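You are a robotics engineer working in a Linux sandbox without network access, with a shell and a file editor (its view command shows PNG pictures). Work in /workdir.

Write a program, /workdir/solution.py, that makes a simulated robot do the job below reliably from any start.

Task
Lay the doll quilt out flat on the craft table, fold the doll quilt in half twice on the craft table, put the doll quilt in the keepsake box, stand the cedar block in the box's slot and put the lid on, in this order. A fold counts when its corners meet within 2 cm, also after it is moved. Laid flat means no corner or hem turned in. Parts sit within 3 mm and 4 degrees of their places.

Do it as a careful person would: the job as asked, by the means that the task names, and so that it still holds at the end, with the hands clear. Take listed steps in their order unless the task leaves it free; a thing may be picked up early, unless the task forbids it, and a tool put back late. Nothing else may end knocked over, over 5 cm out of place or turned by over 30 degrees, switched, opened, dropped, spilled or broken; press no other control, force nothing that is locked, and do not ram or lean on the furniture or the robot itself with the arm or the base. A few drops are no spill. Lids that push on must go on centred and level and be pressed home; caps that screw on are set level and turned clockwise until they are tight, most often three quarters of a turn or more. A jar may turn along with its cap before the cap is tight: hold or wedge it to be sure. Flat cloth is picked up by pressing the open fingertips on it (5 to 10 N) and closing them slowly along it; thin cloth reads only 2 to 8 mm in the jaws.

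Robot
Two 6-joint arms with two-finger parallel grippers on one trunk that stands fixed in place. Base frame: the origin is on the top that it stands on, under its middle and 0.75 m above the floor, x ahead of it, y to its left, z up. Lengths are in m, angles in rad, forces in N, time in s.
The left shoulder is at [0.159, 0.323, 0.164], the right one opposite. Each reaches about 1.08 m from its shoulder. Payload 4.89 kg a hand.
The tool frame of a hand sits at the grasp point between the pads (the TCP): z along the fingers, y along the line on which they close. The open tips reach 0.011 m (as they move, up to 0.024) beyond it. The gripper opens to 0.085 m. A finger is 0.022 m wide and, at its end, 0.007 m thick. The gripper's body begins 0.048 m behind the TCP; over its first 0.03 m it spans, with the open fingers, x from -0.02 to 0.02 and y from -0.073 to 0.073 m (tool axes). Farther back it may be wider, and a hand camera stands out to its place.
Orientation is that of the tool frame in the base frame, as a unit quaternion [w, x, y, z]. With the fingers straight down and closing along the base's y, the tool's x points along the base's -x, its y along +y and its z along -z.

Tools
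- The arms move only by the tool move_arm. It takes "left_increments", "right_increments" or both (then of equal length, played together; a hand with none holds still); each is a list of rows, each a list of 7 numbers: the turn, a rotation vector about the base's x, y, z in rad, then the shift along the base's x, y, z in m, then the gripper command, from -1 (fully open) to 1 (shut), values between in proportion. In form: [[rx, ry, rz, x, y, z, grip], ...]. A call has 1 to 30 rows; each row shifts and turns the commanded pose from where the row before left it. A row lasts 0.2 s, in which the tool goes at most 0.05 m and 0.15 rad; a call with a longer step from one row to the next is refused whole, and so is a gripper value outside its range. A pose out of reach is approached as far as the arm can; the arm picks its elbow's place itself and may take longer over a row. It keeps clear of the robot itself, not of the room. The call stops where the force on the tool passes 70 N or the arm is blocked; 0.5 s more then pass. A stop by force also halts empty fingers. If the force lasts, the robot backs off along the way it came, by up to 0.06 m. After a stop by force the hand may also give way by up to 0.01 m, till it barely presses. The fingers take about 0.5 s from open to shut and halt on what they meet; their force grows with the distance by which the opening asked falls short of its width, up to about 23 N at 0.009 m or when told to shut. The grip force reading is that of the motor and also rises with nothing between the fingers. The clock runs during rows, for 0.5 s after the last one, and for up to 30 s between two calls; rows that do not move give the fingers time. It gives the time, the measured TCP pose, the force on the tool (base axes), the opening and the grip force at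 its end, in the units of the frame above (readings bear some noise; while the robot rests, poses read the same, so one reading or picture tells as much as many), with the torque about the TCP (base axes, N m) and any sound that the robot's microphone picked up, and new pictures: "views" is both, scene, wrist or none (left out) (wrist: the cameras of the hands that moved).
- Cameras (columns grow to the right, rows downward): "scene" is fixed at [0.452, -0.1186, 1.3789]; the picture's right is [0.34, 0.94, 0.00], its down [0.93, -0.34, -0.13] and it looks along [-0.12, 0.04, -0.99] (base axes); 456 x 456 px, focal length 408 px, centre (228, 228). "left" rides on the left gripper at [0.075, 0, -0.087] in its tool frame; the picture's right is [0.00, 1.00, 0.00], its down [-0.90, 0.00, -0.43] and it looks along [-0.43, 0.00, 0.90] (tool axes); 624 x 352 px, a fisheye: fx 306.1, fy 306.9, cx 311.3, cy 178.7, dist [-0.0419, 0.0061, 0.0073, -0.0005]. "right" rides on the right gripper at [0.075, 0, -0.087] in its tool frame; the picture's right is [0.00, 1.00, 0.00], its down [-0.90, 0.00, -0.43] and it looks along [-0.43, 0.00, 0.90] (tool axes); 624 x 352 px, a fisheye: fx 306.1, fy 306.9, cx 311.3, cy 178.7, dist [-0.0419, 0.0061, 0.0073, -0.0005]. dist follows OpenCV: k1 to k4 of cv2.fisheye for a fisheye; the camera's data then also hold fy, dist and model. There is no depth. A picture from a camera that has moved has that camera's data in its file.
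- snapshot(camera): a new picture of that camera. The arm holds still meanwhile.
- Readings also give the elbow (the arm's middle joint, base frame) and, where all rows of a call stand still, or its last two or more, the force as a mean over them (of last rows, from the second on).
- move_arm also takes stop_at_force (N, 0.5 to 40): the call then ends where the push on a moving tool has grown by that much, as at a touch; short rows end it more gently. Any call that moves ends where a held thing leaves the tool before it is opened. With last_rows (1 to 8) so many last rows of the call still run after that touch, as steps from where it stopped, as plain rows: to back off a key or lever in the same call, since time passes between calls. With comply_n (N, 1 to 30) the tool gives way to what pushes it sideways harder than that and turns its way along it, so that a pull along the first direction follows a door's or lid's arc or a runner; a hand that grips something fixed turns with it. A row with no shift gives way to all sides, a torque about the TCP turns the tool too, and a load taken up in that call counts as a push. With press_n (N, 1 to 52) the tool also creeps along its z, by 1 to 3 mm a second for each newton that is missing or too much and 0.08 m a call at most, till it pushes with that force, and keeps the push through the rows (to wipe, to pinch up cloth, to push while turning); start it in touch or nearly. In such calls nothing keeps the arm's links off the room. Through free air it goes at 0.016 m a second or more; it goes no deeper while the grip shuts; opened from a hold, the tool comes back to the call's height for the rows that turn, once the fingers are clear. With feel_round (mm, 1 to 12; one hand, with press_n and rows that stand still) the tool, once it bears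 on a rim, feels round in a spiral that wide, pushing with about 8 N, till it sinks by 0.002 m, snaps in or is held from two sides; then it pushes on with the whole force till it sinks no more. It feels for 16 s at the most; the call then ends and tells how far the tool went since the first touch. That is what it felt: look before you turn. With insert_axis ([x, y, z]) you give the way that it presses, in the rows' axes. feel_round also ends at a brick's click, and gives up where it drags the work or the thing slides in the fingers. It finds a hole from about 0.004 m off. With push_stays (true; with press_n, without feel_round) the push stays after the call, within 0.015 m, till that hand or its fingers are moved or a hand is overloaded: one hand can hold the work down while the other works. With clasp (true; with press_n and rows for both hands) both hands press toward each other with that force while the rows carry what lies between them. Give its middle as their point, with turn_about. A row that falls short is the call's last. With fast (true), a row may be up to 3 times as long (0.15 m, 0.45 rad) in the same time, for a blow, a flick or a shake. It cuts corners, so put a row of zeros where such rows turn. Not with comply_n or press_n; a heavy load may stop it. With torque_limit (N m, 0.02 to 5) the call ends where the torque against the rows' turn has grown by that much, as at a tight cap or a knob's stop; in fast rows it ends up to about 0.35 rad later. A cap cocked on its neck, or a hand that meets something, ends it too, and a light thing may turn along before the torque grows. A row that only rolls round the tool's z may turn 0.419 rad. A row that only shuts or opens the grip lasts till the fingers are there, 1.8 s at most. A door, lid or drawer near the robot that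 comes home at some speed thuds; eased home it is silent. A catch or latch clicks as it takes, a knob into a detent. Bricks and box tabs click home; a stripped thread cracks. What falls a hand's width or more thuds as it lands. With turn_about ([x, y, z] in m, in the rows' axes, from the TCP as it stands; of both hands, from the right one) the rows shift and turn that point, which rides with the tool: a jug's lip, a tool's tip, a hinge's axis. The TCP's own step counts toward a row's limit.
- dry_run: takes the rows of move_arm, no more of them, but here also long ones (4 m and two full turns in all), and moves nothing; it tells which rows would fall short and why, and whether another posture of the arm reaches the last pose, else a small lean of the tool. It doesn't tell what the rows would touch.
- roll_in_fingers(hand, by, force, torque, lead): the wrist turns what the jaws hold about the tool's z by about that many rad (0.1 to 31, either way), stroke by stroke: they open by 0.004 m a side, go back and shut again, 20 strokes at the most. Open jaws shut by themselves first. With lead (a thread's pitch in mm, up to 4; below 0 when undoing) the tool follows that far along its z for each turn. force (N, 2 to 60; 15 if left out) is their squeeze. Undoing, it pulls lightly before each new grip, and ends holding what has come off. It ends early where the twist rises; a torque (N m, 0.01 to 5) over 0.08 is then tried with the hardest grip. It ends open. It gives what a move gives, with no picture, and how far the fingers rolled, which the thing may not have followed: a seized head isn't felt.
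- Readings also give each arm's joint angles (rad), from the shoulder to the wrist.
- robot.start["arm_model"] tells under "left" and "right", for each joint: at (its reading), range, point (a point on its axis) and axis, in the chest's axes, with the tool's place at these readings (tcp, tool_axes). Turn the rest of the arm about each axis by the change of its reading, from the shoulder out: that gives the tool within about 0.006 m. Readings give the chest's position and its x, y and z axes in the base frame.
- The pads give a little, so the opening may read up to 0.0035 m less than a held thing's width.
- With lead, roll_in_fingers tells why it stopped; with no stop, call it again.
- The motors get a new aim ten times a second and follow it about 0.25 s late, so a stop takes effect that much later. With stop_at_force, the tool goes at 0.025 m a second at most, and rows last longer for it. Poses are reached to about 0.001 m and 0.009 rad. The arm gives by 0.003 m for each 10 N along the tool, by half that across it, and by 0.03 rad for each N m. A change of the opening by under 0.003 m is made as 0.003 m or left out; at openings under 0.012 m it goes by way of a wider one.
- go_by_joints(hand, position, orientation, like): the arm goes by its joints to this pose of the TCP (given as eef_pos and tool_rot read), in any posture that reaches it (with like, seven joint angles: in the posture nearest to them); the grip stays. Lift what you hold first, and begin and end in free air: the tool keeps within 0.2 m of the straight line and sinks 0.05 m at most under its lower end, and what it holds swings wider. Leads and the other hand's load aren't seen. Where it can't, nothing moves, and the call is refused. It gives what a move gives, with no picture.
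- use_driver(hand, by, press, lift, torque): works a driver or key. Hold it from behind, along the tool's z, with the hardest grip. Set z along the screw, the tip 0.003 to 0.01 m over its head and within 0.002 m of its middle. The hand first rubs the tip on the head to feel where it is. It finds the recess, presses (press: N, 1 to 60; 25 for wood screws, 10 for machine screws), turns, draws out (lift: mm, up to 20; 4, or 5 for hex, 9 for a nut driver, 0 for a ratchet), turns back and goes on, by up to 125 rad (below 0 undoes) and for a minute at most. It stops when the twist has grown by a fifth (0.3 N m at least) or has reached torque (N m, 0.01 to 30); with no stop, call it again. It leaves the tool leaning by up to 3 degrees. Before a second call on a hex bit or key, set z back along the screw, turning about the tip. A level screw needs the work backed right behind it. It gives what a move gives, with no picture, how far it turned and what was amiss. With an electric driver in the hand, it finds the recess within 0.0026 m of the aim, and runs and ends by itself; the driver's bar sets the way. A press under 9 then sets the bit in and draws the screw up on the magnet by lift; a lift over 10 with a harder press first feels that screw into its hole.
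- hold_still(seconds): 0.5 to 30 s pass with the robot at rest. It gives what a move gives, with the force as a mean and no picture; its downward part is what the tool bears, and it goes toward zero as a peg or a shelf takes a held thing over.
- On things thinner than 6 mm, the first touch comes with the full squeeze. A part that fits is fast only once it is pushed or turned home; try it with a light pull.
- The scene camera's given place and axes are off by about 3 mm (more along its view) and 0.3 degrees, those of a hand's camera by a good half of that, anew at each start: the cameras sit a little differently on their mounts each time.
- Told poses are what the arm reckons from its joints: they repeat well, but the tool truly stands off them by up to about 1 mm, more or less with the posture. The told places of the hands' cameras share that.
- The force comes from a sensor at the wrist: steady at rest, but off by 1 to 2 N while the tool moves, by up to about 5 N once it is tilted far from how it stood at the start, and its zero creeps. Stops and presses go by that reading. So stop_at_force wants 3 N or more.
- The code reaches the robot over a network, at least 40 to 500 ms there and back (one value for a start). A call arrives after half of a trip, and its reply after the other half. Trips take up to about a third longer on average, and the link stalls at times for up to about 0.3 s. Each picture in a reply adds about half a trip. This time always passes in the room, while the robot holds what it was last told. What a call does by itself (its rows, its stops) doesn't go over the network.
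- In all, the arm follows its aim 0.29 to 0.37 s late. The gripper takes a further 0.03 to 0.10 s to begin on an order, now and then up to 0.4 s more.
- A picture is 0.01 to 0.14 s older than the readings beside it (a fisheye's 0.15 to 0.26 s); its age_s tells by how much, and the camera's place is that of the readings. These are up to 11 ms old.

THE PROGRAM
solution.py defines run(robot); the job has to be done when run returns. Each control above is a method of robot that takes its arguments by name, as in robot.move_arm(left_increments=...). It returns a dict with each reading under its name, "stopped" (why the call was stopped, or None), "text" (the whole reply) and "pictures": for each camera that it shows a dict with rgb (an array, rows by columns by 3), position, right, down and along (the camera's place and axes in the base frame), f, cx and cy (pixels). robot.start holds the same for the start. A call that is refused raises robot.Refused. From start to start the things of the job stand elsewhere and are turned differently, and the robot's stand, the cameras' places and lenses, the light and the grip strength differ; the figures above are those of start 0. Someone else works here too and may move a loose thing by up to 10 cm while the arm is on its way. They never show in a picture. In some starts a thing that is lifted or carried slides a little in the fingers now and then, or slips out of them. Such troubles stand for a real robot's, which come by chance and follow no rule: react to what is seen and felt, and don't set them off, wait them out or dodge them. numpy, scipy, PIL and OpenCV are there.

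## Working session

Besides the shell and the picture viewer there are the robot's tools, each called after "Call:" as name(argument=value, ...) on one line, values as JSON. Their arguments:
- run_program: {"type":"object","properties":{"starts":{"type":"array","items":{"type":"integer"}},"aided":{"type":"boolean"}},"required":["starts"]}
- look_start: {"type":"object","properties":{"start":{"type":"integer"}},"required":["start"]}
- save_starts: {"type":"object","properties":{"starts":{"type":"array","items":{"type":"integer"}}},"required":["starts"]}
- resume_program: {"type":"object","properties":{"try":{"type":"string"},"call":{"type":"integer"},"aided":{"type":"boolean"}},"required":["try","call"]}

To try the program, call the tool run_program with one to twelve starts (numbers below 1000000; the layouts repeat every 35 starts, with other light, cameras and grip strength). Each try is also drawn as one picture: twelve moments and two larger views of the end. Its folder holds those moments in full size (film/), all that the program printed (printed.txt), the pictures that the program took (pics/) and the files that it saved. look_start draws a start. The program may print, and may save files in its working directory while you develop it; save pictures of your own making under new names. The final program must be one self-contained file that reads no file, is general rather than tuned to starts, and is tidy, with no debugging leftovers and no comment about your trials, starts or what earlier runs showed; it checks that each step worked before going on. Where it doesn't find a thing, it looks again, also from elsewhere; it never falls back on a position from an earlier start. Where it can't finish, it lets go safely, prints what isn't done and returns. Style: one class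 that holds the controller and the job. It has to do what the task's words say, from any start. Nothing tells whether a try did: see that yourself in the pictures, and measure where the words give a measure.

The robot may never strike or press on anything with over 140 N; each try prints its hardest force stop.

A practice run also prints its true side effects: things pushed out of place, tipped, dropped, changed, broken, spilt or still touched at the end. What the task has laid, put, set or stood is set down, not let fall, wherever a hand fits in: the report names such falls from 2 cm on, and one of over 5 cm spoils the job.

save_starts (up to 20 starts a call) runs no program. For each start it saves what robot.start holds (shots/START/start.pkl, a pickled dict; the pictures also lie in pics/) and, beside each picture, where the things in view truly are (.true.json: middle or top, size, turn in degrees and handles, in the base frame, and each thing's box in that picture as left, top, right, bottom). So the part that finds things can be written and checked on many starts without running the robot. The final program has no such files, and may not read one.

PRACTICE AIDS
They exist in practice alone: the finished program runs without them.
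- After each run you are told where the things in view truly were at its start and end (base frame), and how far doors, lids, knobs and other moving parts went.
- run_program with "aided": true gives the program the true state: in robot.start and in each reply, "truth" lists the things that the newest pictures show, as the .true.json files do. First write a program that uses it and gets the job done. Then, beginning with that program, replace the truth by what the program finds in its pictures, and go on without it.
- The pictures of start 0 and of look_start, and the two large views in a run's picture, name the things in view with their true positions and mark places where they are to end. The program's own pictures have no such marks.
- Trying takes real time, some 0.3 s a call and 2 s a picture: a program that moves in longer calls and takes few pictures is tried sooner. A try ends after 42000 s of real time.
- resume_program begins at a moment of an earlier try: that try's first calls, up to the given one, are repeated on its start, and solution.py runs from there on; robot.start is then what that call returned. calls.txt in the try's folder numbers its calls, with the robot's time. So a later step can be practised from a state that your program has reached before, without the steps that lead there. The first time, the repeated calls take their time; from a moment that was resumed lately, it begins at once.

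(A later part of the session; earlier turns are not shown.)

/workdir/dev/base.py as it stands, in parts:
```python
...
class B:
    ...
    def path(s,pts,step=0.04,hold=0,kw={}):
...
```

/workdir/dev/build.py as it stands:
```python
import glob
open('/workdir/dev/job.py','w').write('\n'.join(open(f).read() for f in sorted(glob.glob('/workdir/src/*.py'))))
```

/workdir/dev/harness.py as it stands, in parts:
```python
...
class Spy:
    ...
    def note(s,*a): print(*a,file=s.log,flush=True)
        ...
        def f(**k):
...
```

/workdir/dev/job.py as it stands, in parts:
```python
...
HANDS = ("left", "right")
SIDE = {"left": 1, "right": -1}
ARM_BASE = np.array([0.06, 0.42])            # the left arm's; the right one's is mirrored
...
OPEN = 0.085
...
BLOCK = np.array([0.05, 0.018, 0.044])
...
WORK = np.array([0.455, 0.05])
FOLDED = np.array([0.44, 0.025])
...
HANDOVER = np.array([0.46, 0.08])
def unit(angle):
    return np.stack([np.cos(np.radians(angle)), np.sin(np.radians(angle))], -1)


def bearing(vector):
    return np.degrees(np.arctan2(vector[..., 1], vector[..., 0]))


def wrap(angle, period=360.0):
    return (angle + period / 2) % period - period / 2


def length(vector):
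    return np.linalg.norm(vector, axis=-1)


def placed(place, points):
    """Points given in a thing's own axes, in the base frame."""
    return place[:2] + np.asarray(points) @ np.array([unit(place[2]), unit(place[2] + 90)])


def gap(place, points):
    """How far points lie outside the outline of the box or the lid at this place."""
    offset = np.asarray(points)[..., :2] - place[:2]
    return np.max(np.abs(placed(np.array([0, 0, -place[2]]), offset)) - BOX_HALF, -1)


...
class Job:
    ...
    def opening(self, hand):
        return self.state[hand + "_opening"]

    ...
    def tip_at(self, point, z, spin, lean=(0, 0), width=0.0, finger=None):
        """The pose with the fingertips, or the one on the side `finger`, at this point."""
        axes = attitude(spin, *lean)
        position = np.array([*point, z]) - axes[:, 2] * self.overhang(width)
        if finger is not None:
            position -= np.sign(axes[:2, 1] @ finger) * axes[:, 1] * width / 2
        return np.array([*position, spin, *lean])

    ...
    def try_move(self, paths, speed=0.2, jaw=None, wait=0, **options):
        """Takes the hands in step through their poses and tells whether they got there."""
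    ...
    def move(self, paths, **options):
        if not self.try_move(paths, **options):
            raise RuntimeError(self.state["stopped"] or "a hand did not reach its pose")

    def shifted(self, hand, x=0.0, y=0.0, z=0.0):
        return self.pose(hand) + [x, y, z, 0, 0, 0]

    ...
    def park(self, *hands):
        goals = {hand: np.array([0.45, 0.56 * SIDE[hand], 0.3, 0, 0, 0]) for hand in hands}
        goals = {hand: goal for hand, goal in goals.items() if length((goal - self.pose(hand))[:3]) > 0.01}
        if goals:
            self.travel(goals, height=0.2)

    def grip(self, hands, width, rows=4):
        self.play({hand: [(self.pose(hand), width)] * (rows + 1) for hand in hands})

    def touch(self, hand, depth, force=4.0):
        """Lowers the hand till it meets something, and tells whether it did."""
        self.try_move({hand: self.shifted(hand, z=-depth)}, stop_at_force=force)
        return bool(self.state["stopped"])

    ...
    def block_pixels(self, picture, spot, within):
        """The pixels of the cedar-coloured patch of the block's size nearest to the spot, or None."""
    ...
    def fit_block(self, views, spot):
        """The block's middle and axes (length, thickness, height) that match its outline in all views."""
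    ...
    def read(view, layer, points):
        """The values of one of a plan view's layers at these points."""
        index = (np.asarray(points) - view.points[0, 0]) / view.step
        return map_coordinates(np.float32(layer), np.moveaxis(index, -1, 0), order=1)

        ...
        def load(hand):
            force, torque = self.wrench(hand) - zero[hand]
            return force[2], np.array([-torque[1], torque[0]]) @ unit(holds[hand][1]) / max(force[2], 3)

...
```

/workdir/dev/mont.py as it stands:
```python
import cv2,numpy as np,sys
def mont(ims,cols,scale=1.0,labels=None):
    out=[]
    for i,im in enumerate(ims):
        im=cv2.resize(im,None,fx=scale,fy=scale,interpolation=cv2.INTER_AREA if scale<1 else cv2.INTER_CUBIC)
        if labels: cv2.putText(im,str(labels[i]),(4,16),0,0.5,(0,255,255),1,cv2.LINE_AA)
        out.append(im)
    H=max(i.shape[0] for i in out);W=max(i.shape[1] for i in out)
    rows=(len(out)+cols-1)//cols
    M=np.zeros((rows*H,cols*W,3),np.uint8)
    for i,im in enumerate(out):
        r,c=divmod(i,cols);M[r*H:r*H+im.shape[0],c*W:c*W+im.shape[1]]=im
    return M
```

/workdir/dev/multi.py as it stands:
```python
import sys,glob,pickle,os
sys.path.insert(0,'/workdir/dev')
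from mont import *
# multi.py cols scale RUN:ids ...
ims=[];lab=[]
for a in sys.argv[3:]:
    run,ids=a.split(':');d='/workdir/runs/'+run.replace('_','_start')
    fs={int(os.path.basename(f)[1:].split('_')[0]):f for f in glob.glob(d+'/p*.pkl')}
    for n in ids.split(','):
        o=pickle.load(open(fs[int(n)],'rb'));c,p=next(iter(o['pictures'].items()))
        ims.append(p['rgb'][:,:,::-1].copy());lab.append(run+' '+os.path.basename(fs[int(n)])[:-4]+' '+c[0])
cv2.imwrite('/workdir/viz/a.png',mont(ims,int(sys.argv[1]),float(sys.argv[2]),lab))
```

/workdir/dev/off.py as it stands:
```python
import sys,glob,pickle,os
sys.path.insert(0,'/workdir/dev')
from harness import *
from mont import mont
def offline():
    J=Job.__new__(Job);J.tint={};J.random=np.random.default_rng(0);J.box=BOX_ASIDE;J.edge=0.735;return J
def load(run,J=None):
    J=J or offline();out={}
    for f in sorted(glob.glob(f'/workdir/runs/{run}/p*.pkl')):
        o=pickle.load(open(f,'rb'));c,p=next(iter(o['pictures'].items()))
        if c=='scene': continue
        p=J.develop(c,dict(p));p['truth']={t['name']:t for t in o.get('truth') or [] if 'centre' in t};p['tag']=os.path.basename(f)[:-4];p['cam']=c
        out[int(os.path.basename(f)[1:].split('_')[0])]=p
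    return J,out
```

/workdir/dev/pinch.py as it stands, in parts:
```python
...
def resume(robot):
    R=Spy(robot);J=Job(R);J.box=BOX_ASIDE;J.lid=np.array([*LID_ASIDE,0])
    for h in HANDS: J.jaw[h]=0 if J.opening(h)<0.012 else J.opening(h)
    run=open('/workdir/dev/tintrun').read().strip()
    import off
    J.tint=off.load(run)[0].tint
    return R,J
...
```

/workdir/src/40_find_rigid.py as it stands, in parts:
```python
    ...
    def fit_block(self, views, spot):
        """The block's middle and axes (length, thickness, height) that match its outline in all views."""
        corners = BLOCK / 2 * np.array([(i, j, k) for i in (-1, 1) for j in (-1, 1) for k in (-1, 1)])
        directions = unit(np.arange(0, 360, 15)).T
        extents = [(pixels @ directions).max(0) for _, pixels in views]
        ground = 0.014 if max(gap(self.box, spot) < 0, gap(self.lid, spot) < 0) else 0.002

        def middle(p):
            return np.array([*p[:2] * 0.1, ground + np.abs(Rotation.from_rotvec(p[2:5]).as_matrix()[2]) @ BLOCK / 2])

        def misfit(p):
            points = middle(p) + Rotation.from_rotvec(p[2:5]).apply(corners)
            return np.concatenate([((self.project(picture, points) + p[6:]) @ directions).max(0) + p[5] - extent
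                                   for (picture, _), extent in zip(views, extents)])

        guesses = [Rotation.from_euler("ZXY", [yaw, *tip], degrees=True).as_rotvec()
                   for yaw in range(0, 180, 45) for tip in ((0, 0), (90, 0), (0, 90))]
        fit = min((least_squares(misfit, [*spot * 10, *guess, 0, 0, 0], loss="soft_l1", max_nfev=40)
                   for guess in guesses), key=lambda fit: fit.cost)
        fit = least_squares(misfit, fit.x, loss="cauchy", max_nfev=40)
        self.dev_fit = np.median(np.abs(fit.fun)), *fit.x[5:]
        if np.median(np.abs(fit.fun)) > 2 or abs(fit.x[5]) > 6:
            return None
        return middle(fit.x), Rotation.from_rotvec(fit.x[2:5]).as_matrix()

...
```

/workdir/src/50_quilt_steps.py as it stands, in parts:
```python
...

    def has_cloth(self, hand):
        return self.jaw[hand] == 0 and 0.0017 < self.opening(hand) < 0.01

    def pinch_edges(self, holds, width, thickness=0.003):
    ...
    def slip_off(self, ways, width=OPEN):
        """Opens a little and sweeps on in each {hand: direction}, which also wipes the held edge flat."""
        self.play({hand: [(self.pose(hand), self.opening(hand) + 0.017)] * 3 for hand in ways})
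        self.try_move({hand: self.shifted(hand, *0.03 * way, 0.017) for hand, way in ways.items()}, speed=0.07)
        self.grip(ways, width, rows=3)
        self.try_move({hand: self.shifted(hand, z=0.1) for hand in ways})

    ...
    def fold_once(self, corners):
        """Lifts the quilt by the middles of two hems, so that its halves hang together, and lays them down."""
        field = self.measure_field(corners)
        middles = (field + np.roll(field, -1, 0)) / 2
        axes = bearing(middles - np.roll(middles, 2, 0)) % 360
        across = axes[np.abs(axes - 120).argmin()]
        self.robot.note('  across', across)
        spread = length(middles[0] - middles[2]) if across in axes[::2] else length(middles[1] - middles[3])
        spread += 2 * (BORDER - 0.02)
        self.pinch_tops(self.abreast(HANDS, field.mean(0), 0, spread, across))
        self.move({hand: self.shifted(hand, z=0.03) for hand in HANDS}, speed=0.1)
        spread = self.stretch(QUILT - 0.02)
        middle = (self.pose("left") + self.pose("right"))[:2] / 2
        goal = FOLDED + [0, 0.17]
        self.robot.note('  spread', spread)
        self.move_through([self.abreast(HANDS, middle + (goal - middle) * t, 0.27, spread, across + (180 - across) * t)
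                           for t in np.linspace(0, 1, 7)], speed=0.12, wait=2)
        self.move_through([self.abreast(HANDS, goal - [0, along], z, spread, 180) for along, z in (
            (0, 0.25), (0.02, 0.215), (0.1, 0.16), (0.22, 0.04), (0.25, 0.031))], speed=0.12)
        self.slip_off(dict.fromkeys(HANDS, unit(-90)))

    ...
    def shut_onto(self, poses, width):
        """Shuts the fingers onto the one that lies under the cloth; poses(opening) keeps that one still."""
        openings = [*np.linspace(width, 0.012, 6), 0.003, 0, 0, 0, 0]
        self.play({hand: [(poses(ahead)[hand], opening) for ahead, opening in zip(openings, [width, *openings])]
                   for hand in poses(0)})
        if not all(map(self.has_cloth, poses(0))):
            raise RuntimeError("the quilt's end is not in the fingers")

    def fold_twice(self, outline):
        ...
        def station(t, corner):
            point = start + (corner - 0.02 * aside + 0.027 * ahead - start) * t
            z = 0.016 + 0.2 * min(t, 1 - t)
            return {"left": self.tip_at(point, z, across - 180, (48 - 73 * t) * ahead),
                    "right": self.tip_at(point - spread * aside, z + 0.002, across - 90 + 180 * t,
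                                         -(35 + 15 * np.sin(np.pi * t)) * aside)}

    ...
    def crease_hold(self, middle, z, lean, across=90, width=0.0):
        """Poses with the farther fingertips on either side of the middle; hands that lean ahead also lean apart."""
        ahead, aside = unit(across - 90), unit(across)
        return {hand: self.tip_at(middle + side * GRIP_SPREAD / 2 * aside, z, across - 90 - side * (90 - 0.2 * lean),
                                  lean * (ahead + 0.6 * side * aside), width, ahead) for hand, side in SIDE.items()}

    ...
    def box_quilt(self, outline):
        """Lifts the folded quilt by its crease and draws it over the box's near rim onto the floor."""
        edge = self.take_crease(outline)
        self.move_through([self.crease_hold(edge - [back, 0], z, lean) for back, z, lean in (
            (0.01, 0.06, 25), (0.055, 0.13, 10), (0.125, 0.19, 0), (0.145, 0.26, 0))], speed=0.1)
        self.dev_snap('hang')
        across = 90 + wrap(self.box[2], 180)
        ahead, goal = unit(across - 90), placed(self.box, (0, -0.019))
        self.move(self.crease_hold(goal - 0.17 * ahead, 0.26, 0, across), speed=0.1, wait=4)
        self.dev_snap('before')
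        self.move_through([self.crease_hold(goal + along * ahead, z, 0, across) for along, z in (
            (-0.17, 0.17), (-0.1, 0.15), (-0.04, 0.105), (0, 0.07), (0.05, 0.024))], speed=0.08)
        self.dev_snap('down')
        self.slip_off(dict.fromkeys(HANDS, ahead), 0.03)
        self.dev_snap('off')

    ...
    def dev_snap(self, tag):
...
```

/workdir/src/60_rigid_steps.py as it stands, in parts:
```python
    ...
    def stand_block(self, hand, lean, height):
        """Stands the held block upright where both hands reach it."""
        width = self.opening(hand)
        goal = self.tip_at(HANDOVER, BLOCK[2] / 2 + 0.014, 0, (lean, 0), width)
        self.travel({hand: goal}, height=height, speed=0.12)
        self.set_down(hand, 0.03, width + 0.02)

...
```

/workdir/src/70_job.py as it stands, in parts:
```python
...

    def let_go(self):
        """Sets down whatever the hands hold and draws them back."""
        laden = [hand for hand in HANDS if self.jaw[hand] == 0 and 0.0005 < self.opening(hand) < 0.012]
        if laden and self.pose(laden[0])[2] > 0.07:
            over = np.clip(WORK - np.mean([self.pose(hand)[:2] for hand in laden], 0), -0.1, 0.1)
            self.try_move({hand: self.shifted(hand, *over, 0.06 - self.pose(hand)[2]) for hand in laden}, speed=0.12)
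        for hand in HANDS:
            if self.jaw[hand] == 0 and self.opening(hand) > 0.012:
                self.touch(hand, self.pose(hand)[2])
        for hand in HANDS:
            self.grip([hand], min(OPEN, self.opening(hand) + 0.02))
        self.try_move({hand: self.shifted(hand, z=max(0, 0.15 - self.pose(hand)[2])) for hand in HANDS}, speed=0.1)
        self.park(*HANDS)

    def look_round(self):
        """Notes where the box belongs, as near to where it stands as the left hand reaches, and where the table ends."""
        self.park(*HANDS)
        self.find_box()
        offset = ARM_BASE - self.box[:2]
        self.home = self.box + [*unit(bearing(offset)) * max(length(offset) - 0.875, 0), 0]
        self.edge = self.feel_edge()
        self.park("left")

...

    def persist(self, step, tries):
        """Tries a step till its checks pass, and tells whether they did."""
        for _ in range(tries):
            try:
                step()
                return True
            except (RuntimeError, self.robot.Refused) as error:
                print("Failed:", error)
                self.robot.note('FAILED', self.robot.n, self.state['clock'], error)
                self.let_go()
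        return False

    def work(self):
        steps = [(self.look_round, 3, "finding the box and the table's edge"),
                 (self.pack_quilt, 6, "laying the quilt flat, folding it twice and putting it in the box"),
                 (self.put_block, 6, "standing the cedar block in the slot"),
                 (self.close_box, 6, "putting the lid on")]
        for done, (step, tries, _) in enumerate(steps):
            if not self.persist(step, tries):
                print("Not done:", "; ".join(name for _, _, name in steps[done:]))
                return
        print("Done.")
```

```bash
cd /workdir && for r in runs/092_start*; do grep -B4 "^FOLD quarter" $r/log.txt | grep -E "down|off" | sed -e 's/ f \[.*corners/ /' | cut -c1-170; done
```

```text
    down 30 tips [276, 88, 16] [277, -50, 18] w 0.0028 0.0023  [249, 103, 1] [248, 106, 2] [263, 101, 43] [265, 103, 42]
    off 32 tips [245, 88, 134] [276, -81, 137] w 0.04 0.0405  [249, 103, 1] [248, 107, 2] [238, 100, 6] [246, 107, 5]
    down 59 tips [281, 87, 17] [281, -51, 18] w 0.0027 0.0033  [251, 100, 1] [270, 106, 41] [267, 105, 43] [248, 105, 1]
    off 61 tips [249, 87, 135] [282, -82, 136] w 0.0396 0.0399  [251, 100, 1] [249, 105, 13] [238, 98, 2] [247, 106, 3]
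    down 29 tips [275, 82, 16] [280, -58, 18] w 0.0023 0.0023  [264, 98, 40] [263, 94, 39] [244, 101, 3] [249, 102, 1]
    off 31 tips [244, 82, 134] [279, -89, 136] w 0.0406 0.0406  [245, 98, 4] [240, 91, 3] [244, 101, 2] [249, 102, 1]
    down 83 tips [282, 87, 16] [280, -52, 18] w 0.0031 0.0023  [272, 107, 39] [270, 105, 39] [254, 105, 12] [255, 103, 1]
    off 85 tips [251, 86, 134] [279, -83, 136] w 0.0402 0.0406  [252, 105, 11] [247, 101, 9] [254, 107, 10] [255, 103, 1]
    down 33 tips [280, 90, 17] [278, -52, 18] w 0.004 0.0024  [267, 102, 45] [248, 107, 8] [247, 101, 1] [271, 106, 41]
    off 35 tips [249, 91, 135] [278, -84, 137] w 0.04 0.0404  [241, 101, 8] [248, 107, 2] [247, 101, 1] [253, 108, 13]
    down 62 tips [272, 83, 18] [278, -49, 18] w 0.0027 0.0027  [241, 100, 8] [262, 105, 39] [257, 92, 47] [245, 103, 8]
    off 64 tips [241, 82, 135] [279, -80, 136] w 0.0396 0.04  [240, 101, 1] [241, 103, 17] [226, 87, 16] [244, 106, 4]
    down 99 tips [272, 81, 16] [271, -51, 17] w 0.0032 0.0024  [249, 105, 1] [267, 84, 7] [265, 108, 36] [260, 101, 41]
    off 101 tips [241, 80, 135] [272, -82, 135] w 0.0404 0.0404  [249, 107, 1] [268, 85, 3] [246, 105, 12] [239, 98, 6]
    down 25 tips [280, 83, 16] [278, -48, 19] w 0.0023 0.0027  [274, 116, 36] [262, 106, 1] [256, 106, 3] [268, 111, 37]
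    off 27 tips [249, 84, 135] [277, -79, 136] w 0.0406 0.0398  [250, 112, 4] [262, 106, 1] [256, 106, 2] [245, 106, 4]
    down 23 tips [285, 90, 18] [284, -52, 17] w 0.0029 0.0025  [270, 97, 48] [251, 108, 4] [248, 107, 1] [274, 99, 43]
    off 25 tips [254, 91, 134] [284, -83, 136] w 0.0409 0.0405  [237, 97, 4] [249, 107, 3] [245, 106, 1] [253, 105, 7]
    down 31 tips [279, 85, 16] [278, -50, 18] w 0.0028 0.0031  [248, 105, 9] [249, 100, 1] [271, 111, 35] [271, 109, 32]
    off 33 tips [249, 85, 134] [277, -81, 136] w 0.0395 0.04  [248, 105, 6] [250, 100, 1] [252, 110, 13] [247, 106, 8]
    down 63 tips [280, 90, 16] [278, -48, 18] w 0.0032 0.0024  [271, 111, 39] [257, 103, 1] [253, 107, 8] [272, 107, 35]
    off 65 tips [250, 91, 133] [277, -79, 136] w 0.04 0.0404  [251, 109, 7] [257, 103, 1] [252, 107, 5] [249, 105, 5]
```

```bash
cd /workdir && tail -22 runs/092_start5/log.txt | cut -c1-250; cat runs/092_start5/printed.txt | cut -c1-250; ls runs/092_start5/p*.pkl | tail -22 | tr '\n' ' '
```

```text
    up 32 tips [708, 95, 35] [708, -45, 35] w 0.085 0.085 f [ 1.4  0.6 -2.8] [-1.3 -2.1 -1.9] corners [580, 119, 5] [592, 113, 1] [586, 113, 2] [575, 113, 4]
    shut 34 tips [741, 95, 9] [741, -44, 8] w 0.0062 0.0043 f [0.9 0.5 2.5] [-2.6 -2.2  0.2] corners [588, 120, 6] [596, 113, 1] [590, 114, 2] [582, 114, 5]
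    hang 35 tips [591, 95, 259] [590, -44, 259] w 0.0051 0.0039 f [ 0.2 -2.  -0.8] [ 0.3  2.6 -1. ] corners [580, 126, 118] [594, 107, 113] [589, 113, 114] [584, 113, 105]
    before 36 tips [351, -256, 259] [349, -396, 259] w 0.0051 0.0039 f [ 0.6 -3.  -0.5] [ 0.2  3.6 -0.5] corners [341, -224, 119] [357, -245, 113] [354, -239, 113] [348, -238, 104]
    down 38 tips [572, -262, 25] [568, -402, 23] w 0.0055 0.0043 f [-1.2 -2.1  2.9] [-0.3  2.5  0.1] corners [425, -233, 10] [438, -238, 7] [434, -238, 8] [420, -239, 9]
    off 40 tips [602, -262, 141] [598, -404, 141] w 0.0296 0.0304 f [ 0.1  0.1 -0.3] [ 0.5  0.3 -0.4] corners [424, -233, 9] [437, -238, 7] [434, -238, 8] [420, -238, 9]
FOLD boxed 42 502.4 true 17 excess [7. 4.] bare 6 whole 0.90 fit [[418, -423], [604, -427], [610, -242], [420, -234]] corners [[0, 0, 7], [-3, 0, 8], [-13, 5, 9], [-17, 0, 9]]
slotted 0.05746111273765564 -0.014952991157770157 [ 0.09  -0.235]
block [0.698 0.412 0.024] [ 0.     0.002 -1.   ] [ 0.4 -1.3  0.1  0.3]
FAILED 53 586.5 the cedar block does not stand where it was set down
slotted 0.05238072946667671 0.01942078396677971 [ 0.127 -0.193]
block [0.459 0.081 0.024] [0.005 0.    1.   ] [ 0.3 -1.8 -0.8 -2.6]
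   ! 64 block heard: thud
   stopped 64 block stopped in row 12 (right hand): the held thing left the tool; the commanded pose is now the measured one
FAILED 64 681.3 stopped in row 12 (right hand): the held thing left the tool; the commanded pose is now the measured one
slotted 0.049488816410303116 -0.06017322465777397 [ 0.057 -0.276]
block [ 0.45  -0.045  0.013] [-0.052 -0.997 -0.049] [ 0.4 -2.5 -0.8 -2.1]
   ! 72 block right hand out of reach, approached as far as the arm can: row 4 (row 4: joint 3 at its end (1 is at the shoulder); short by 0.009 m and 0.0 rad)
   ! 72 block right hand out of reach, approached as far as the arm can: row 2 (row 2: joint 3 at its end (1 is at the shoulder); short by 0.038 m and 0.0 rad)
FAILED 72 765.8 a hand did not reach its pose
   ! 72 block right hand out of reach, approached as far as the arm can: row 2 (row 2: joint 3 at its end (1 is at the shoulder); short by 0.008 m and 0.0 rad)
   ! 72 block right hand out of reach, approached as far as the arm can: row 1 (row 1: joint 3 at its end (1 is at the shoulder); short by 0.011 m and 0.0 rad)
Failed: the cedar block does not stand where it was set down
Failed: stopped in row 12 (right hand): the held thing left the tool; the commanded pose is now the measured one
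Failed: a hand did not reach its pose
EXC RuntimeError('a hand did not reach its pose') ['persist:1294', 'let_go:1240', 'park:186', 'travel:180', 'move:169']
runs/092_start5/p51_block.pkl runs/092_start5/p52_block.pkl runs/092_start5/p53_block.pkl runs/092_start5/p54_block.pkl runs/092_start5/p55_block.pkl runs/092_start5/p56_block.pkl runs/092_start5/p57_block.pkl runs/092_start5/p58_block.pkl runs/092_start5/p59_block.pkl runs/092_start5/p60_block.pkl runs/092_start5/p61_block.pkl runs/092_start5/p62_block.pkl runs/092_start5/p63_block.pkl runs/092_start5/p64_block.pkl runs/092_start5/p65_block.pkl runs/092_start5/p66_block.pkl runs/092_start5/p67_block.pkl runs/092_start5/p68_block.pkl runs/092_start5/p69_block.pkl runs/092_start5/p70_block.pkl runs/092_start5/p71_block.pkl runs/092_start5/p72_block.pkl 
```

```bash
cd /workdir && python dev/multi.py 3 0.8 092_5:50,52,64,67,69,71 && python - <<'EOF'
import pickle,glob
for n in (49,50,53,64,68,72):
    o=pickle.load(open(glob.glob(f'/workdir/runs/092_start5/p{n}_*.pkl')[0],'rb'))
    print(n,[(t['name'],t['centre'],t.get('yaw'),t.get('tilt')) for t in o['truth'] if t['name']=='cedar block' and 'centre' in t])
EOF
```

```text
49 [('cedar block', [0.697, 0.412, 0.022], 157.0, 0)]
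50 [('cedar block', [0.459, 0.08, 0.022], 90.0, 0)]
53 [('cedar block', [0.459, 0.08, 0.022], 90.0, 0)]
64 [('cedar block', [0.459, 0.08, 0.022], 90.0, 0)]
68 [('cedar block', [0.45, -0.046, 0.009], 108.0, 90)]
72 [('cedar block', [0.45, -0.046, 0.009], 108.0, 90)]
```

View /workdir/viz/a.png

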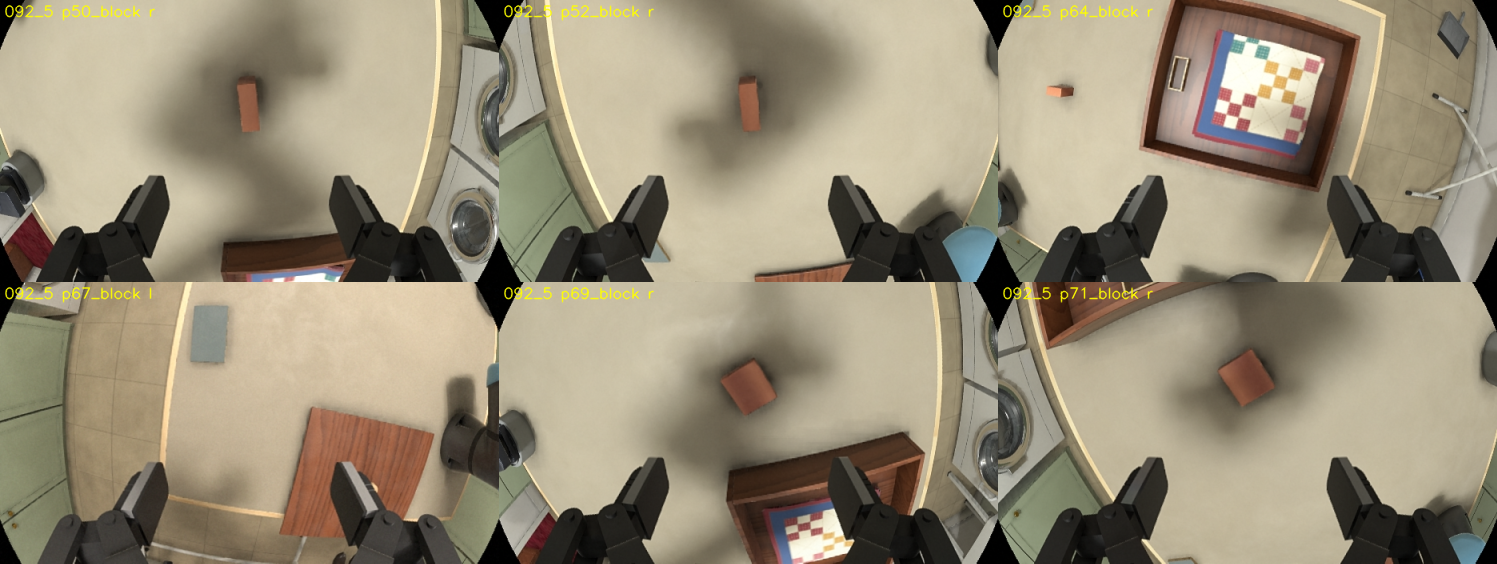

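```bash
cd /workdir && cat > /tmp/t.py <<'EOF'
import sys;sys.path.insert(0,'/workdir/dev')
from off import *
J,P=load('092_start5');J.lid=np.array([0.4,0.5,0])
for ids in ((50,51,52,53),(58,59,60,61)):
    views=[(P[i],J.block_pixels(P[i],HANDOVER,0.04)) for i in ids]
    print([None if v is None else len(v) for _,v in views])
    b=J.fit_block([v for v in views if v[1] is not None],HANDOVER);print(b,J.dev_fit)
ims=[]
for i in (50,51,52,53):
    px=J.block_pixels(P[i],HANDOVER,0.04);im=P[i]['rgb'][:,:,::-1].copy();c=px.mean(0).astype(int)
    m=np.zeros(im.shape[:2],np.uint8);m[px[:,1],px[:,0]]=1
    im=cv2.resize(im[c[1]-50:c[1]+50,c[0]-50:c[0]+50],None,fx=4,fy=4,interpolation=0);m=cv2.resize(m[c[1]-50:c[1]+50,c[0]-50:c[0]+50],None,fx=4,fy=4,interpolation=0)
    cv2.drawContours(im,cv2.findContours(m,0,1)[0],-1,(0,255,0),1);ims.append(im)
cv2.imwrite('viz/a.png',np.hstack(ims))
EOF
python /tmp/t.py
```

```text
[1494, 1976, 1457, 1963]
(array([0.459, 0.081, 0.027]), array([[ 0.006, -1.   ,  0.001],
       [ 0.009,  0.001,  1.   ],
       [-1.   , -0.006,  0.009]])) (np.float64(0.5440699824743547), np.float64(-0.8374139077309632), np.float64(-0.6916239406440033), np.float64(-4.332493100227027))
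[1462, 1957, 1443, 1954]
(array([0.459, 0.081, 0.024]), array([[ 0.006, -1.   ,  0.   ],
       [ 1.   ,  0.006, -0.005],
       [ 0.005,  0.   ,  1.   ]])) (np.float64(0.34401841817111745), np.float64(-1.8415594116463603), np.float64(-0.804334384093544), np.float64(-2.6459728211798024))
```

View /workdir/viz/a.png

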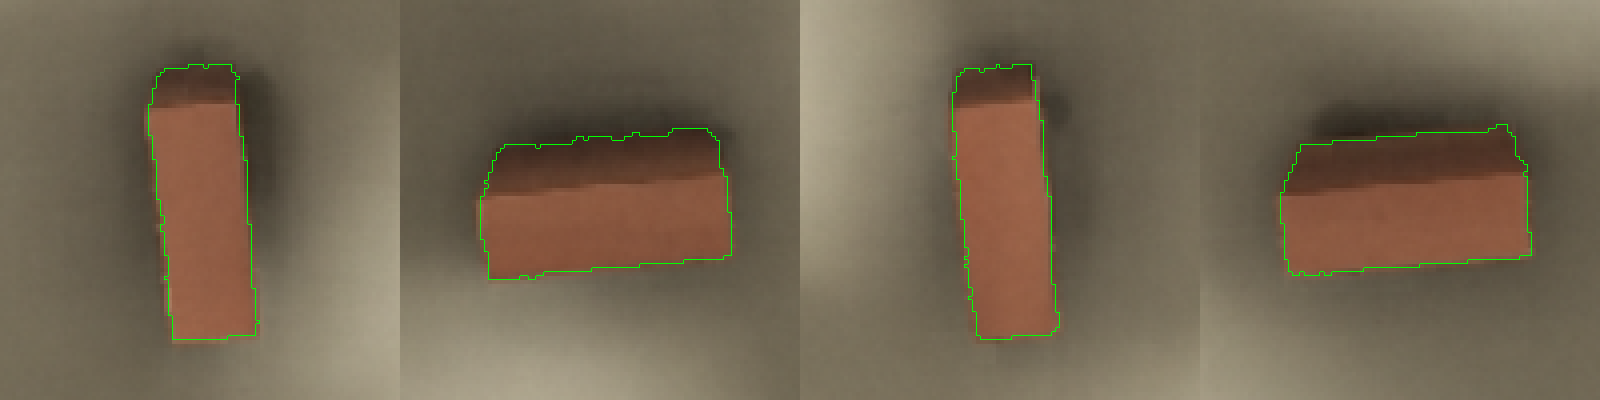

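```bash
cd /workdir && cat > /tmp/t.py <<'EOF'
import sys;sys.path.insert(0,'/workdir/dev')
from off import *
import job
J,P=load('092_start5');J.lid=np.array([0.4,0.5,0])
ls=job.least_squares
def spy(*a,**k):
    r=ls(*a,**k);print(k['loss'],round(r.cost,1),r.nfev,np.round(np.abs(Rotation.from_rotvec(r.x[2:5]).as_matrix()[2]),2),r.x[5:]);return r
job.least_squares=spy
for ids in ((50,51,52,53),(58,59,60,61)):
    views=[(P[i],J.block_pixels(P[i],HANDOVER,0.04)) for i in ids]
    b=J.fit_block([v for v in views if v[1] is not None],HANDOVER)
EOF
python /tmp/t.py; cat dev/t_block3.py
```

```text
soft_l1 869.3 37 [0. 0. 1.] [-0.001 -0.    -0.001]
soft_l1 460.7 30 [0.22 0.91 0.36] [-7.744 -0.875  0.298]
soft_l1 765.3 34 [1. 0. 0.] [-1.614 -1.185 -4.462]
soft_l1 133.4 36 [0.   0.01 1.  ] [-0.099 -0.046 -0.106]
soft_l1 306.3 35 [0.25 0.97 0.06] [-7.985 -0.347  1.941]
soft_l1 41.5 17 [1.   0.   0.01] [-0.732 -0.729 -4.276]
soft_l1 142.0 24 [0.   0.01 1.  ] [-0.002 -0.    -0.001]
soft_l1 314.2 40 [0.25 0.97 0.07] [-8.588  0.749  1.242]
soft_l1 41.6 12 [1.   0.01 0.01] [-0.748 -0.727 -4.319]
soft_l1 134.6 40 [0. 0. 1.] [-0.087 -0.016 -0.077]
soft_l1 162.9 19 [0.61 0.13 0.78] [-4.856 -0.784 -3.315]
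soft_l1 108.6 40 [1.   0.01 0.  ] [-0.69  -0.415 -1.82 ]
cauchy 28.4 7 [1.   0.01 0.01] [-0.837 -0.692 -4.332]
soft_l1 870.1 25 [0. 0. 1.] [-0.002 -0.    -0.001]
soft_l1 472.8 40 [0.   1.   0.06] [-6.728 -0.298  2.877]
soft_l1 791.8 30 [1. 0. 0.] [-0.002 -0.001 -0.003]
soft_l1 125.0 40 [0. 0. 1.] [-0.207 -0.073 -0.162]
soft_l1 11.1 23 [0. 0. 1.] [-1.82  -0.802 -2.639]
soft_l1 46.3 17 [1.   0.   0.01] [-0.77  -0.918 -4.085]
soft_l1 140.7 31 [0. 0. 1.] [-0.002 -0.001 -0.001]
soft_l1 11.1 20 [0. 0. 1.] [-1.82  -0.802 -2.639]
soft_l1 46.2 14 [1.   0.   0.02] [-0.782 -0.921 -4.118]
soft_l1 109.4 36 [0. 0. 1.] [-0.411 -0.051 -0.386]
soft_l1 162.5 17 [0.61 0.12 0.78] [-4.832 -0.982 -3.043]
soft_l1 120.1 37 [1. 0. 0.] [-0.06  -0.457 -1.487]
cauchy 9.8 4 [0. 0. 1.] [-1.842 -0.804 -2.646]
import sys;sys.path.insert(0,'/workdir/dev')
from off import *
ims=[];lab=[]
for run in sorted(glob.glob(f'/workdir/runs/{sys.argv[1]}_start*')):
    J,P=load(os.path.basename(run));T={}
    for k,p in P.items():
        T.update(p['truth']);t=p['truth'].get('cedar block')
        if 'keepsake box lid' not in T or 'keepsake box' not in T: continue
        J.lid,J.box=[np.array([*T[n]['centre'][:2],T[n]['yaw']]) for n in('keepsake box lid','keepsake box')]
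        high=abs(p['position'][2]-0.42)<0.005
        if not high and not(t and length(p['position'][:2]-t['centre'][:2])<0.1 and p['position'][2]<0.32): continue
        vis=t and length(p['position'][:2]-t['centre'][:2])<0.2
        px=J.block_pixels(p,p['position'] if high else np.array(t['centre']),0.25 if high else 0.04)
        if not vis and px is None: continue
        c=J.project(p,np.array(t['centre'])).astype(int) if vis else px.mean(0).astype(int)
        bad=px is None or not vis or length(px.mean(0)-c)>10
        if not bad and (gap(J.box,t['centre'])>0 or len(sys.argv)>2): continue
        if px is not None: c=px.mean(0).astype(int)
        im=p['rgb'][...,::-1].copy()
        if px is not None: cv2.polylines(im,[cv2.convexHull(px.astype(np.int32))],True,(0,0,255) if bad else(0,255,0))
        ims.append(np.pad(im,((60,60),(60,60),(0,0)))[c[1]:c[1]+120,c[0]:c[0]+120]);lab.append(run.split('start')[1]+f' {k}')
cv2.imwrite('viz/a.png',mont(ims,12,1,lab))
```

```bash
cd /workdir && cat > dev/t_fit.py <<'EOF'
import sys;sys.path.insert(0,'/workdir/dev')
from off import *
import time
# regression of fit_block on every stored set of four close views
cache='/workdir/dev/blocksets.pkl'
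if not os.path.exists(cache):
    sets=[]
    for run in sorted(glob.glob('/workdir/runs/*_start*')):
        if int(os.path.basename(run)[:3])<20: continue
        fs=glob.glob(run+'/p*.pkl')
        if not fs or not any('block' in f or f.endswith('_.pkl') for f in fs): continue
        try: J,P=load(os.path.basename(run))
        except Exception as e: continue
        T={};ks=sorted(P);i=0
        while i<len(ks):
            p=P[ks[i]];T.update(p['truth'])
            g=[P[k] for k in ks[i:i+4]];t=p['truth'].get('cedar block')
            if t and len(g)==4 and all(abs(q['position'][2]-0.277)<0.003 and abs(length(q['position'][:2]-t['centre'][:2])-0.075)<0.03 for q in g) and 'keepsake box lid' in T and 'keepsake box' in T:
                J.lid,J.box=[np.array([*T[n]['centre'][:2],T[n]['yaw']]) for n in('keepsake box lid','keepsake box')]
                spot=np.array(t['centre'][:2])+0.004
                v=[({k:q[k] for k in q if k not in('rgb','colour','truth')},J.block_pixels(q,spot,0.04)) for q in g]
                sets.append((os.path.basename(run),ks[i],t,J.lid,J.box,spot,[x for x in v if x[1] is not None]));i+=4
            else: i+=1
    pickle.dump(sets,open(cache,'wb'))
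J=offline();E=[];t0=time.time()
for run,k,t,J.lid,J.box,spot,v in pickle.load(open(cache,'rb')):
    b=J.fit_block(v,spot) if len(v)>1 else None
    if b is None: print(run,k,'None',len(v),t['tilt']);continue
    tilt=np.degrees(np.arccos(min(1,abs(b[1][2,2]))));e=(b[0]-t['centre'])*1000;E.append([*e,tilt-min(t['tilt'],180-t['tilt'])])
    if abs(E[-1][3])>6 or length(e[:2])>2.5: print(run,k,np.round(E[-1],1),t['tilt'],t['centre'],np.round(J.dev_fit,1))
E=np.array(E);print(len(E),np.median(E,0),np.percentile(np.abs(E),90,0),time.time()-t0)
EOF
timeout 560 python dev/t_fit.py
```

```text
068_start10 14 [-1.1 -0.6  5.5 88.7] 0 [0.459, 0.081, 0.022] [ 0.7 -0.7 -1.4 -3. ]
22 [-0.124 -0.041  2.049  0.312] [1.068 0.724 5.794 0.812] 7.584500312805176
```

```bash
cd /workdir && python - <<'EOF'
s=open('src/40_find_rigid.py').read()
s=s.replace("""        ground = 0.014 if max(gap(self.box, spot) < 0, gap(self.lid, spot) < 0) else 0.002
""","""        ground = 0.012 if max(gap(self.box, spot) < 0, gap(self.lid, spot) < 0) else 0.0
""")
s=s.replace("""            return np.array([*p[:2] * 0.1, ground + np.abs(Rotation.from_rotvec(p[2:5]).as_matrix()[2]) @ BLOCK / 2])
""","""            rise = np.hypot(Rotation.from_rotvec(p[2:5]).as_matrix()[2], 0.05)
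            return np.array([*p[:2] * 0.1, ground + rise @ BLOCK / 2])
""")
open('src/40_find_rigid.py','w').write(s)
EOF
python dev/build.py; python /tmp/t.py; python dev/t_fit.py
```

```text
soft_l1 463.9 40 [0.14 0.9  0.41] [-7.013 -0.145  0.977]
soft_l1 462.5 33 [0.04 0.95 0.31] [-7.812 -0.508  3.995]
soft_l1 308.0 40 [0.13 0.99 0.05] [-7.538 -0.251  3.031]
soft_l1 9.2 16 [0.01 0.   1.  ] [-1.716 -0.769 -2.672]
soft_l1 306.8 38 [0.25 0.97 0.06] [-7.825 -0.204  2.547]
soft_l1 41.8 17 [1.   0.01 0.01] [-0.662 -0.723 -4.066]
soft_l1 9.2 15 [0.01 0.   1.  ] [-1.716 -0.769 -2.672]
soft_l1 308.6 34 [0.01 1.   0.03] [-7.577 -0.429  3.328]
soft_l1 41.8 9 [1.   0.   0.01] [-0.657 -0.725 -4.055]
soft_l1 9.2 19 [0.01 0.   1.  ] [-1.716 -0.769 -2.672]
soft_l1 160.0 20 [0.61 0.13 0.78] [-4.628 -0.77  -2.681]
soft_l1 41.8 18 [1.   0.   0.01] [-0.657 -0.725 -4.055]
cauchy 8.2 4 [0.01 0.   1.  ] [-1.733 -0.791 -2.67 ]
soft_l1 646.4 40 [0.01 0.81 0.59] [-1.515 -0.093  0.101]
soft_l1 459.2 40 [0.19 0.91 0.36] [-7.665 -0.592  0.839]
soft_l1 46.5 21 [1.   0.   0.02] [-0.691 -0.915 -3.852]
soft_l1 10.9 14 [0. 0. 1.] [-1.779 -0.802 -2.52 ]
soft_l1 25.5 40 [0. 0. 1.] [-1.985 -0.823 -1.746]
soft_l1 46.5 13 [1.   0.   0.01] [-0.689 -0.912 -3.846]
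soft_l1 10.9 13 [0. 0. 1.] [-1.779 -0.802 -2.52 ]
soft_l1 306.9 40 [0.25 0.97 0.06] [-7.757 -0.527  2.737]
soft_l1 46.5 14 [1.   0.   0.02] [-0.691 -0.915 -3.852]
soft_l1 10.9 11 [0. 0. 1.] [-1.779 -0.802 -2.52 ]
soft_l1 159.4 13 [0.61 0.12 0.78] [-4.607 -0.971 -2.413]
soft_l1 46.5 21 [1.   0.   0.01] [-0.689 -0.912 -3.846]
cauchy 9.6 4 [0.01 0.   1.  ] [-1.795 -0.807 -2.513]
22 [-0.126 -0.039  1.73   0.31 ] [1.069 0.727 6.259 0.673] 6.379106283187866
```

```bash
cd /workdir && python - <<'EOF'
s=open('src/70_job.py').read()
old=s[s.index("    def let_go(self):"):s.index("    def look_round(self):")]
new='''    def let_go(self):
        """Sets down whatever the hands hold and draws them back."""
        laden = [hand for hand in HANDS if self.has_cloth(hand, 0.016)]
        if laden and self.pose(laden[0])[2] > 0.07:
            over = np.clip(WORK - np.mean([self.pose(hand)[:2] for hand in laden], 0), -0.1, 0.1)
            self.try_move({hand: self.shifted(hand, *over, 0.06 - self.pose(hand)[2]) for hand in laden}, speed=0.12)
        for hand in HANDS:
            if self.jaw[hand] == 0 and self.opening(hand) > 0.016:
                self.touch(hand, self.pose(hand)[2])
        for hand in HANDS:
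            self.grip([hand], min(OPEN, self.opening(hand) + 0.02))
        for hand in HANDS:
            self.try_move({hand: self.shifted(hand, z=np.clip(0.15 - self.pose(hand)[2], 0, 0.07))}, speed=0.1)
        for hand in HANDS:
            pose, base = self.pose(hand), ARM_BASE * [1, SIDE[hand]]
            nearer = base + unit(bearing(pose[:2] - base)) * np.clip(length(pose[:2] - base) - 0.06, 0.3, 0.8)
            self.try_move({hand: [*nearer, max(pose[2], 0.16), pose[3], 0, 0]}, speed=0.1)
        self.park(*HANDS)

'''
s=s.replace(old,new)
old=s[s.index("    def persist(self"):s.index("    def work(self):")]
new='''    def succeeds(self, step):
        try:
            step()
            return True
        except (RuntimeError, self.robot.Refused) as error:
            print("Failed:", error)
            self.robot.note('FAILED', self.robot.n, self.state['clock'], error)
            return False

    def persist(self, step, tries):
        """Tries a step till its checks pass, and tells whether they did."""
        for _ in range(tries):
            if self.succeeds(step):
                return True
            self.succeeds(self.let_go)
        return False

'''
s=s.replace(old,new)
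open('src/70_job.py','w').write(s)

s=open('src/50_quilt_steps.py').read()
s=s.replace('''    def has_cloth(self, hand):
        return self.jaw[hand] == 0 and 0.0017 < self.opening(hand) < 0.01
''','''    def has_cloth(self, hand, thickest=0.01):
        return self.jaw[hand] == 0 and 0.0017 < self.opening(hand) < thickest
''')
s=s.replace("if not all(map(self.has_cloth, poses(0))):","if not all(self.has_cloth(hand, 0.016) for hand in poses(0)):")
s=s.replace("0.02 * aside + 0.027 * ahead","0.02 * aside + 0.031 * ahead")
s=s.replace("""        goal = FOLDED + [0, 0.17]
""","""        goal = FOLDED + [0, 0.2]
""")
s=s.replace("""            (0, 0.25), (0.02, 0.215), (0.1, 0.16), (0.22, 0.04), (0.25, 0.031))], speed=0.12)
""","""            (0, 0.215), (0.07, 0.18), (0.15, 0.125), (0.25, 0.04), (0.28, 0.031))], speed=0.12)
""")
s=s.replace("(-0.17, 0.17), (-0.1, 0.15), (-0.04, 0.105), (0, 0.07), (0.05, 0.024))","(-0.17, 0.17), (-0.1, 0.16), (-0.03, 0.135), (0.02, 0.1), (0.058, 0.024))")
open('src/50_quilt_steps.py','w').write(s)
s=open('src/60_rigid_steps.py').read()
s=s.replace("goal = self.tip_at(HANDOVER, BLOCK[2] / 2 + 0.014, 0, (lean, 0), width)","""spin = 18 * SIDE[hand]
        goal = self.tip_at(HANDOVER, BLOCK[2] / 2 + 0.014, spin, lean * unit(spin), width)""")
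open('src/60_rigid_steps.py','w').write(s)
EOF
python dev/build.py; echo 0 > dev/counter; echo 092_start3 > dev/tintrun; sed -n 218,232p runs/092_start3/calls.txt | tr '\n' ';'; grep -A3 -B6 "FOLD boxed 46" runs/092_start3/log.txt | cut -c1-220
cat > solution.py <<'EOF'
import sys;sys.path.insert(0,'/workdir/dev')
from pinch import *
@guarded
def run(robot):
    R,J=resume(robot);R.snapshot(camera='left')
    J.box=np.array([0.52,-0.315,0]);J.dev_snap('start')
    across = 90 + wrap(J.box[2], 180)
    ahead, goal = unit(across - 90), placed(J.box, (0, -0.019))
    path=[(-0.17, 0.17), (-0.1, 0.16), (-0.03, 0.135), (-0.005,0.1175),(0.02, 0.1), (0.039,0.062),(0.058, 0.024)]
    for along,z in path:
        J.move(J.crease_hold(goal + along * ahead, z, 0, across),speed=0.08);J.dev_snap('a%d'%(along*1000))
    J.slip_off(dict.fromkeys(HANDS, ahead), 0.03);J.dev_snap('off')
    print(open('log.txt').read())
EOF
```

```text
218 525.5 s snapshot;219 533.7 s move_arm;220 533.9 s snapshot;221 534.2 s snapshot;222 538.7 s move_arm;223 538.9 s snapshot;224 545.0 s move_arm;225 545.2 s snapshot;226 551.2 s move_arm;227 551.4 s snapshot;228 551.8 s snapshot;229 553.4 s move_arm;230 554.9 s move_arm;231 556.6 s move_arm;232 558.1 s move_arm;    up 36 tips [657, 95, 35] [658, -45, 34] w 0.085 0.085 f [ 1.5  1.  -0.5] [ 0.2  1.  -1. ] corners [530, 118, 4] [525, 112, 3] [529, 121, 2] [534, 122, 1]
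    shut 38 tips [690, 96, 8] [690, -45, 9] w 0.0066 0.0043 f [0.8 0.7 1.9] [-1.1  0.2  3.4] corners [538, 122, 5] [531, 114, 3] [535, 122, 2] [539, 123, 1]
    hang 39 tips [541, 95, 259] [540, -44, 258] w 0.0059 0.0043 f [ 0.7 -1.1 -0.8] [ 0.8  0.5 -0.3] corners [531, 127, 115] [531, 115, 105] [535, 120, 107] [538, 116, 110]
    before 40 tips [348, -266, 259] [349, -406, 261] w 0.0059 0.0043 f [ 0.6 -0.8 -0.5] [0.8 1.4 0.7] corners [340, -237, 116] [339, -249, 105] [346, -244, 106] [348, -248, 110]
    down 42 tips [568, -264, 24] [570, -403, 24] w 0.0062 0.0043 f [-0.2 -0.1  1.1] [0.4 0.8 1. ] corners [492, -241, 21] [417, -247, 9] [424, -240, 9] [429, -239, 7]
    off 44 tips [598, -263, 142] [600, -403, 142] w 0.0304 0.0304 f [ 0.3 -0.2 -1. ] [0.4 0.5 0.4] corners [493, -241, 22] [416, -247, 9] [424, -240, 9] [429, -239, 7]
FOLD boxed 46 576.3 true 78 excess [6. 0.] bare 4 whole 0.00 fit [[424, -428], [606, -428], [607, -242], [415, -240]] corners [[0, 0, 7], [-13, -8, 9], [-5, -1, 9], [64, -2, 22]]
FAILED 46 576.3 the quilt's corners do not meet
  top pinched {'right': 0.0}
laid 54 677.4 (0.25, 0.044) corners 2
```

Call:
resume_program(try="runs/092_start3", call=225, aided=true)

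```text
start 3: the program ran to its end; ended at 569 s after 23 calls; force stops 0; side effects: none; picture: runs/094_start3/film.png
truly, at the start (base frame, m): doll quilt middle [0.472, 0.111, 0.021], its own corners [[0.483, 0.072, 0.001], [0.586, 0.184, 0.015], [0.457, 0.182, 0.001], [0.402, 0.031, 0.001]], 24% lying open; craft table top [0.29, 0.1, 0.0], turned 90.0 degrees; keepsake box top [0.468, -0.163, 0.006], turned 83.0 degrees; keepsake box middle [0.449, -0.161, 0.032], turned 83.0 degrees; cedar block middle [0.589, 0.359, 0.03], turned -57.0 degrees; keepsake box lid middle [0.353, 0.497, 0.022], turned -3.0 degrees
truly, at the end (base frame, m): doll quilt middle [0.534, -0.33, 0.01], its own corners [[0.449, -0.233, 0.01], [0.444, -0.244, 0.009], [0.451, -0.237, 0.008], [0.455, -0.237, 0.007]], 26% lying open; keepsake box top [0.52, -0.333, 0.006], turned 1.0 degrees; keepsake box middle [0.52, -0.314, 0.032], turned 1.0 degrees; cedar block middle [0.589, 0.359, 0.03], turned -57.0 degrees; keepsake box lid middle [0.353, 0.497, 0.022], turned -3.0 degrees
    start 2 tips [347, -267, 259] [349, -406, 261] w 0.0059 0.0043 f [ 0.7 -0.8 -0.4] [0.9 1.7 0.6] corners [342, -237, 116] [341, -249, 105] [346, -244, 106] [349, -247, 110]
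    a-170 3 tips [350, -264, 170] [350, -404, 170] w 0.0059 0.0043 f [ 0.4 -1.8 -0.3] [1.1 0.7 0.7] corners [345, -233, 27] [345, -246, 16] [349, -241, 17] [351, -244, 21]
    a-100 4 tips [421, -264, 160] [420, -404, 159] w 0.0059 0.0043 f [ 0.  -0.7 -1. ] [ 0.1  1.  -0.6] corners [375, -233, 23] [375, -245, 12] [375, -240, 14] [377, -241, 17]
    a-30 5 tips [490, -264, 135] [490, -404, 135] w 0.0059 0.0043 f [-0.1 -0.6  0.2] [0.  1.1 0.4] corners [440, -231, 8] [434, -242, 7] [442, -235, 8] [447, -236, 7]
    a-5 6 tips [515, -264, 118] [515, -404, 117] w 0.0059 0.0043 f [ 0.8 -1.2 -0.4] [-0.1  0.8  0.6] corners [447, -234, 9] [442, -245, 9] [450, -238, 8] [455, -238, 7]
    a20 7 tips [539, -264, 100] [540, -404, 100] w 0.0059 0.0043 f [-0.8 -1.5 -1. ] [0.4 1.4 1.2] corners [447, -234, 10] [442, -245, 9] [450, -238, 8] [455, -238, 7]
    a39 8 tips [559, -264, 61] [559, -404, 62] w 0.0059 0.0043 f [ 0.4 -0.6 -0.9] [1.  1.1 1.3] corners [448, -235, 10] [443, -245, 9] [450, -238, 8] [455, -238, 7]
    a58 9 tips [578, -264, 26] [578, -404, 24] w 0.0062 0.0043 f [-0.4 -1.9  2.8] [0.3 1.2 1.1] corners [449, -234, 10] [444, -244, 9] [451, -237, 8] [456, -237, 7]
    off 11 tips [608, -264, 142] [608, -404, 141] w 0.0304 0.0304 f [-0.2 -0.1 -0.7] [ 0.7 -0.2 -0.1] corners [449, -233, 10] [444, -244, 9] [451, -237, 8] [455, -237, 7]
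```

```bash
cd /workdir && python dev/multi.py 3 0.8 094_3:4,5,7,8,9,11
```

```text
(no output)
```

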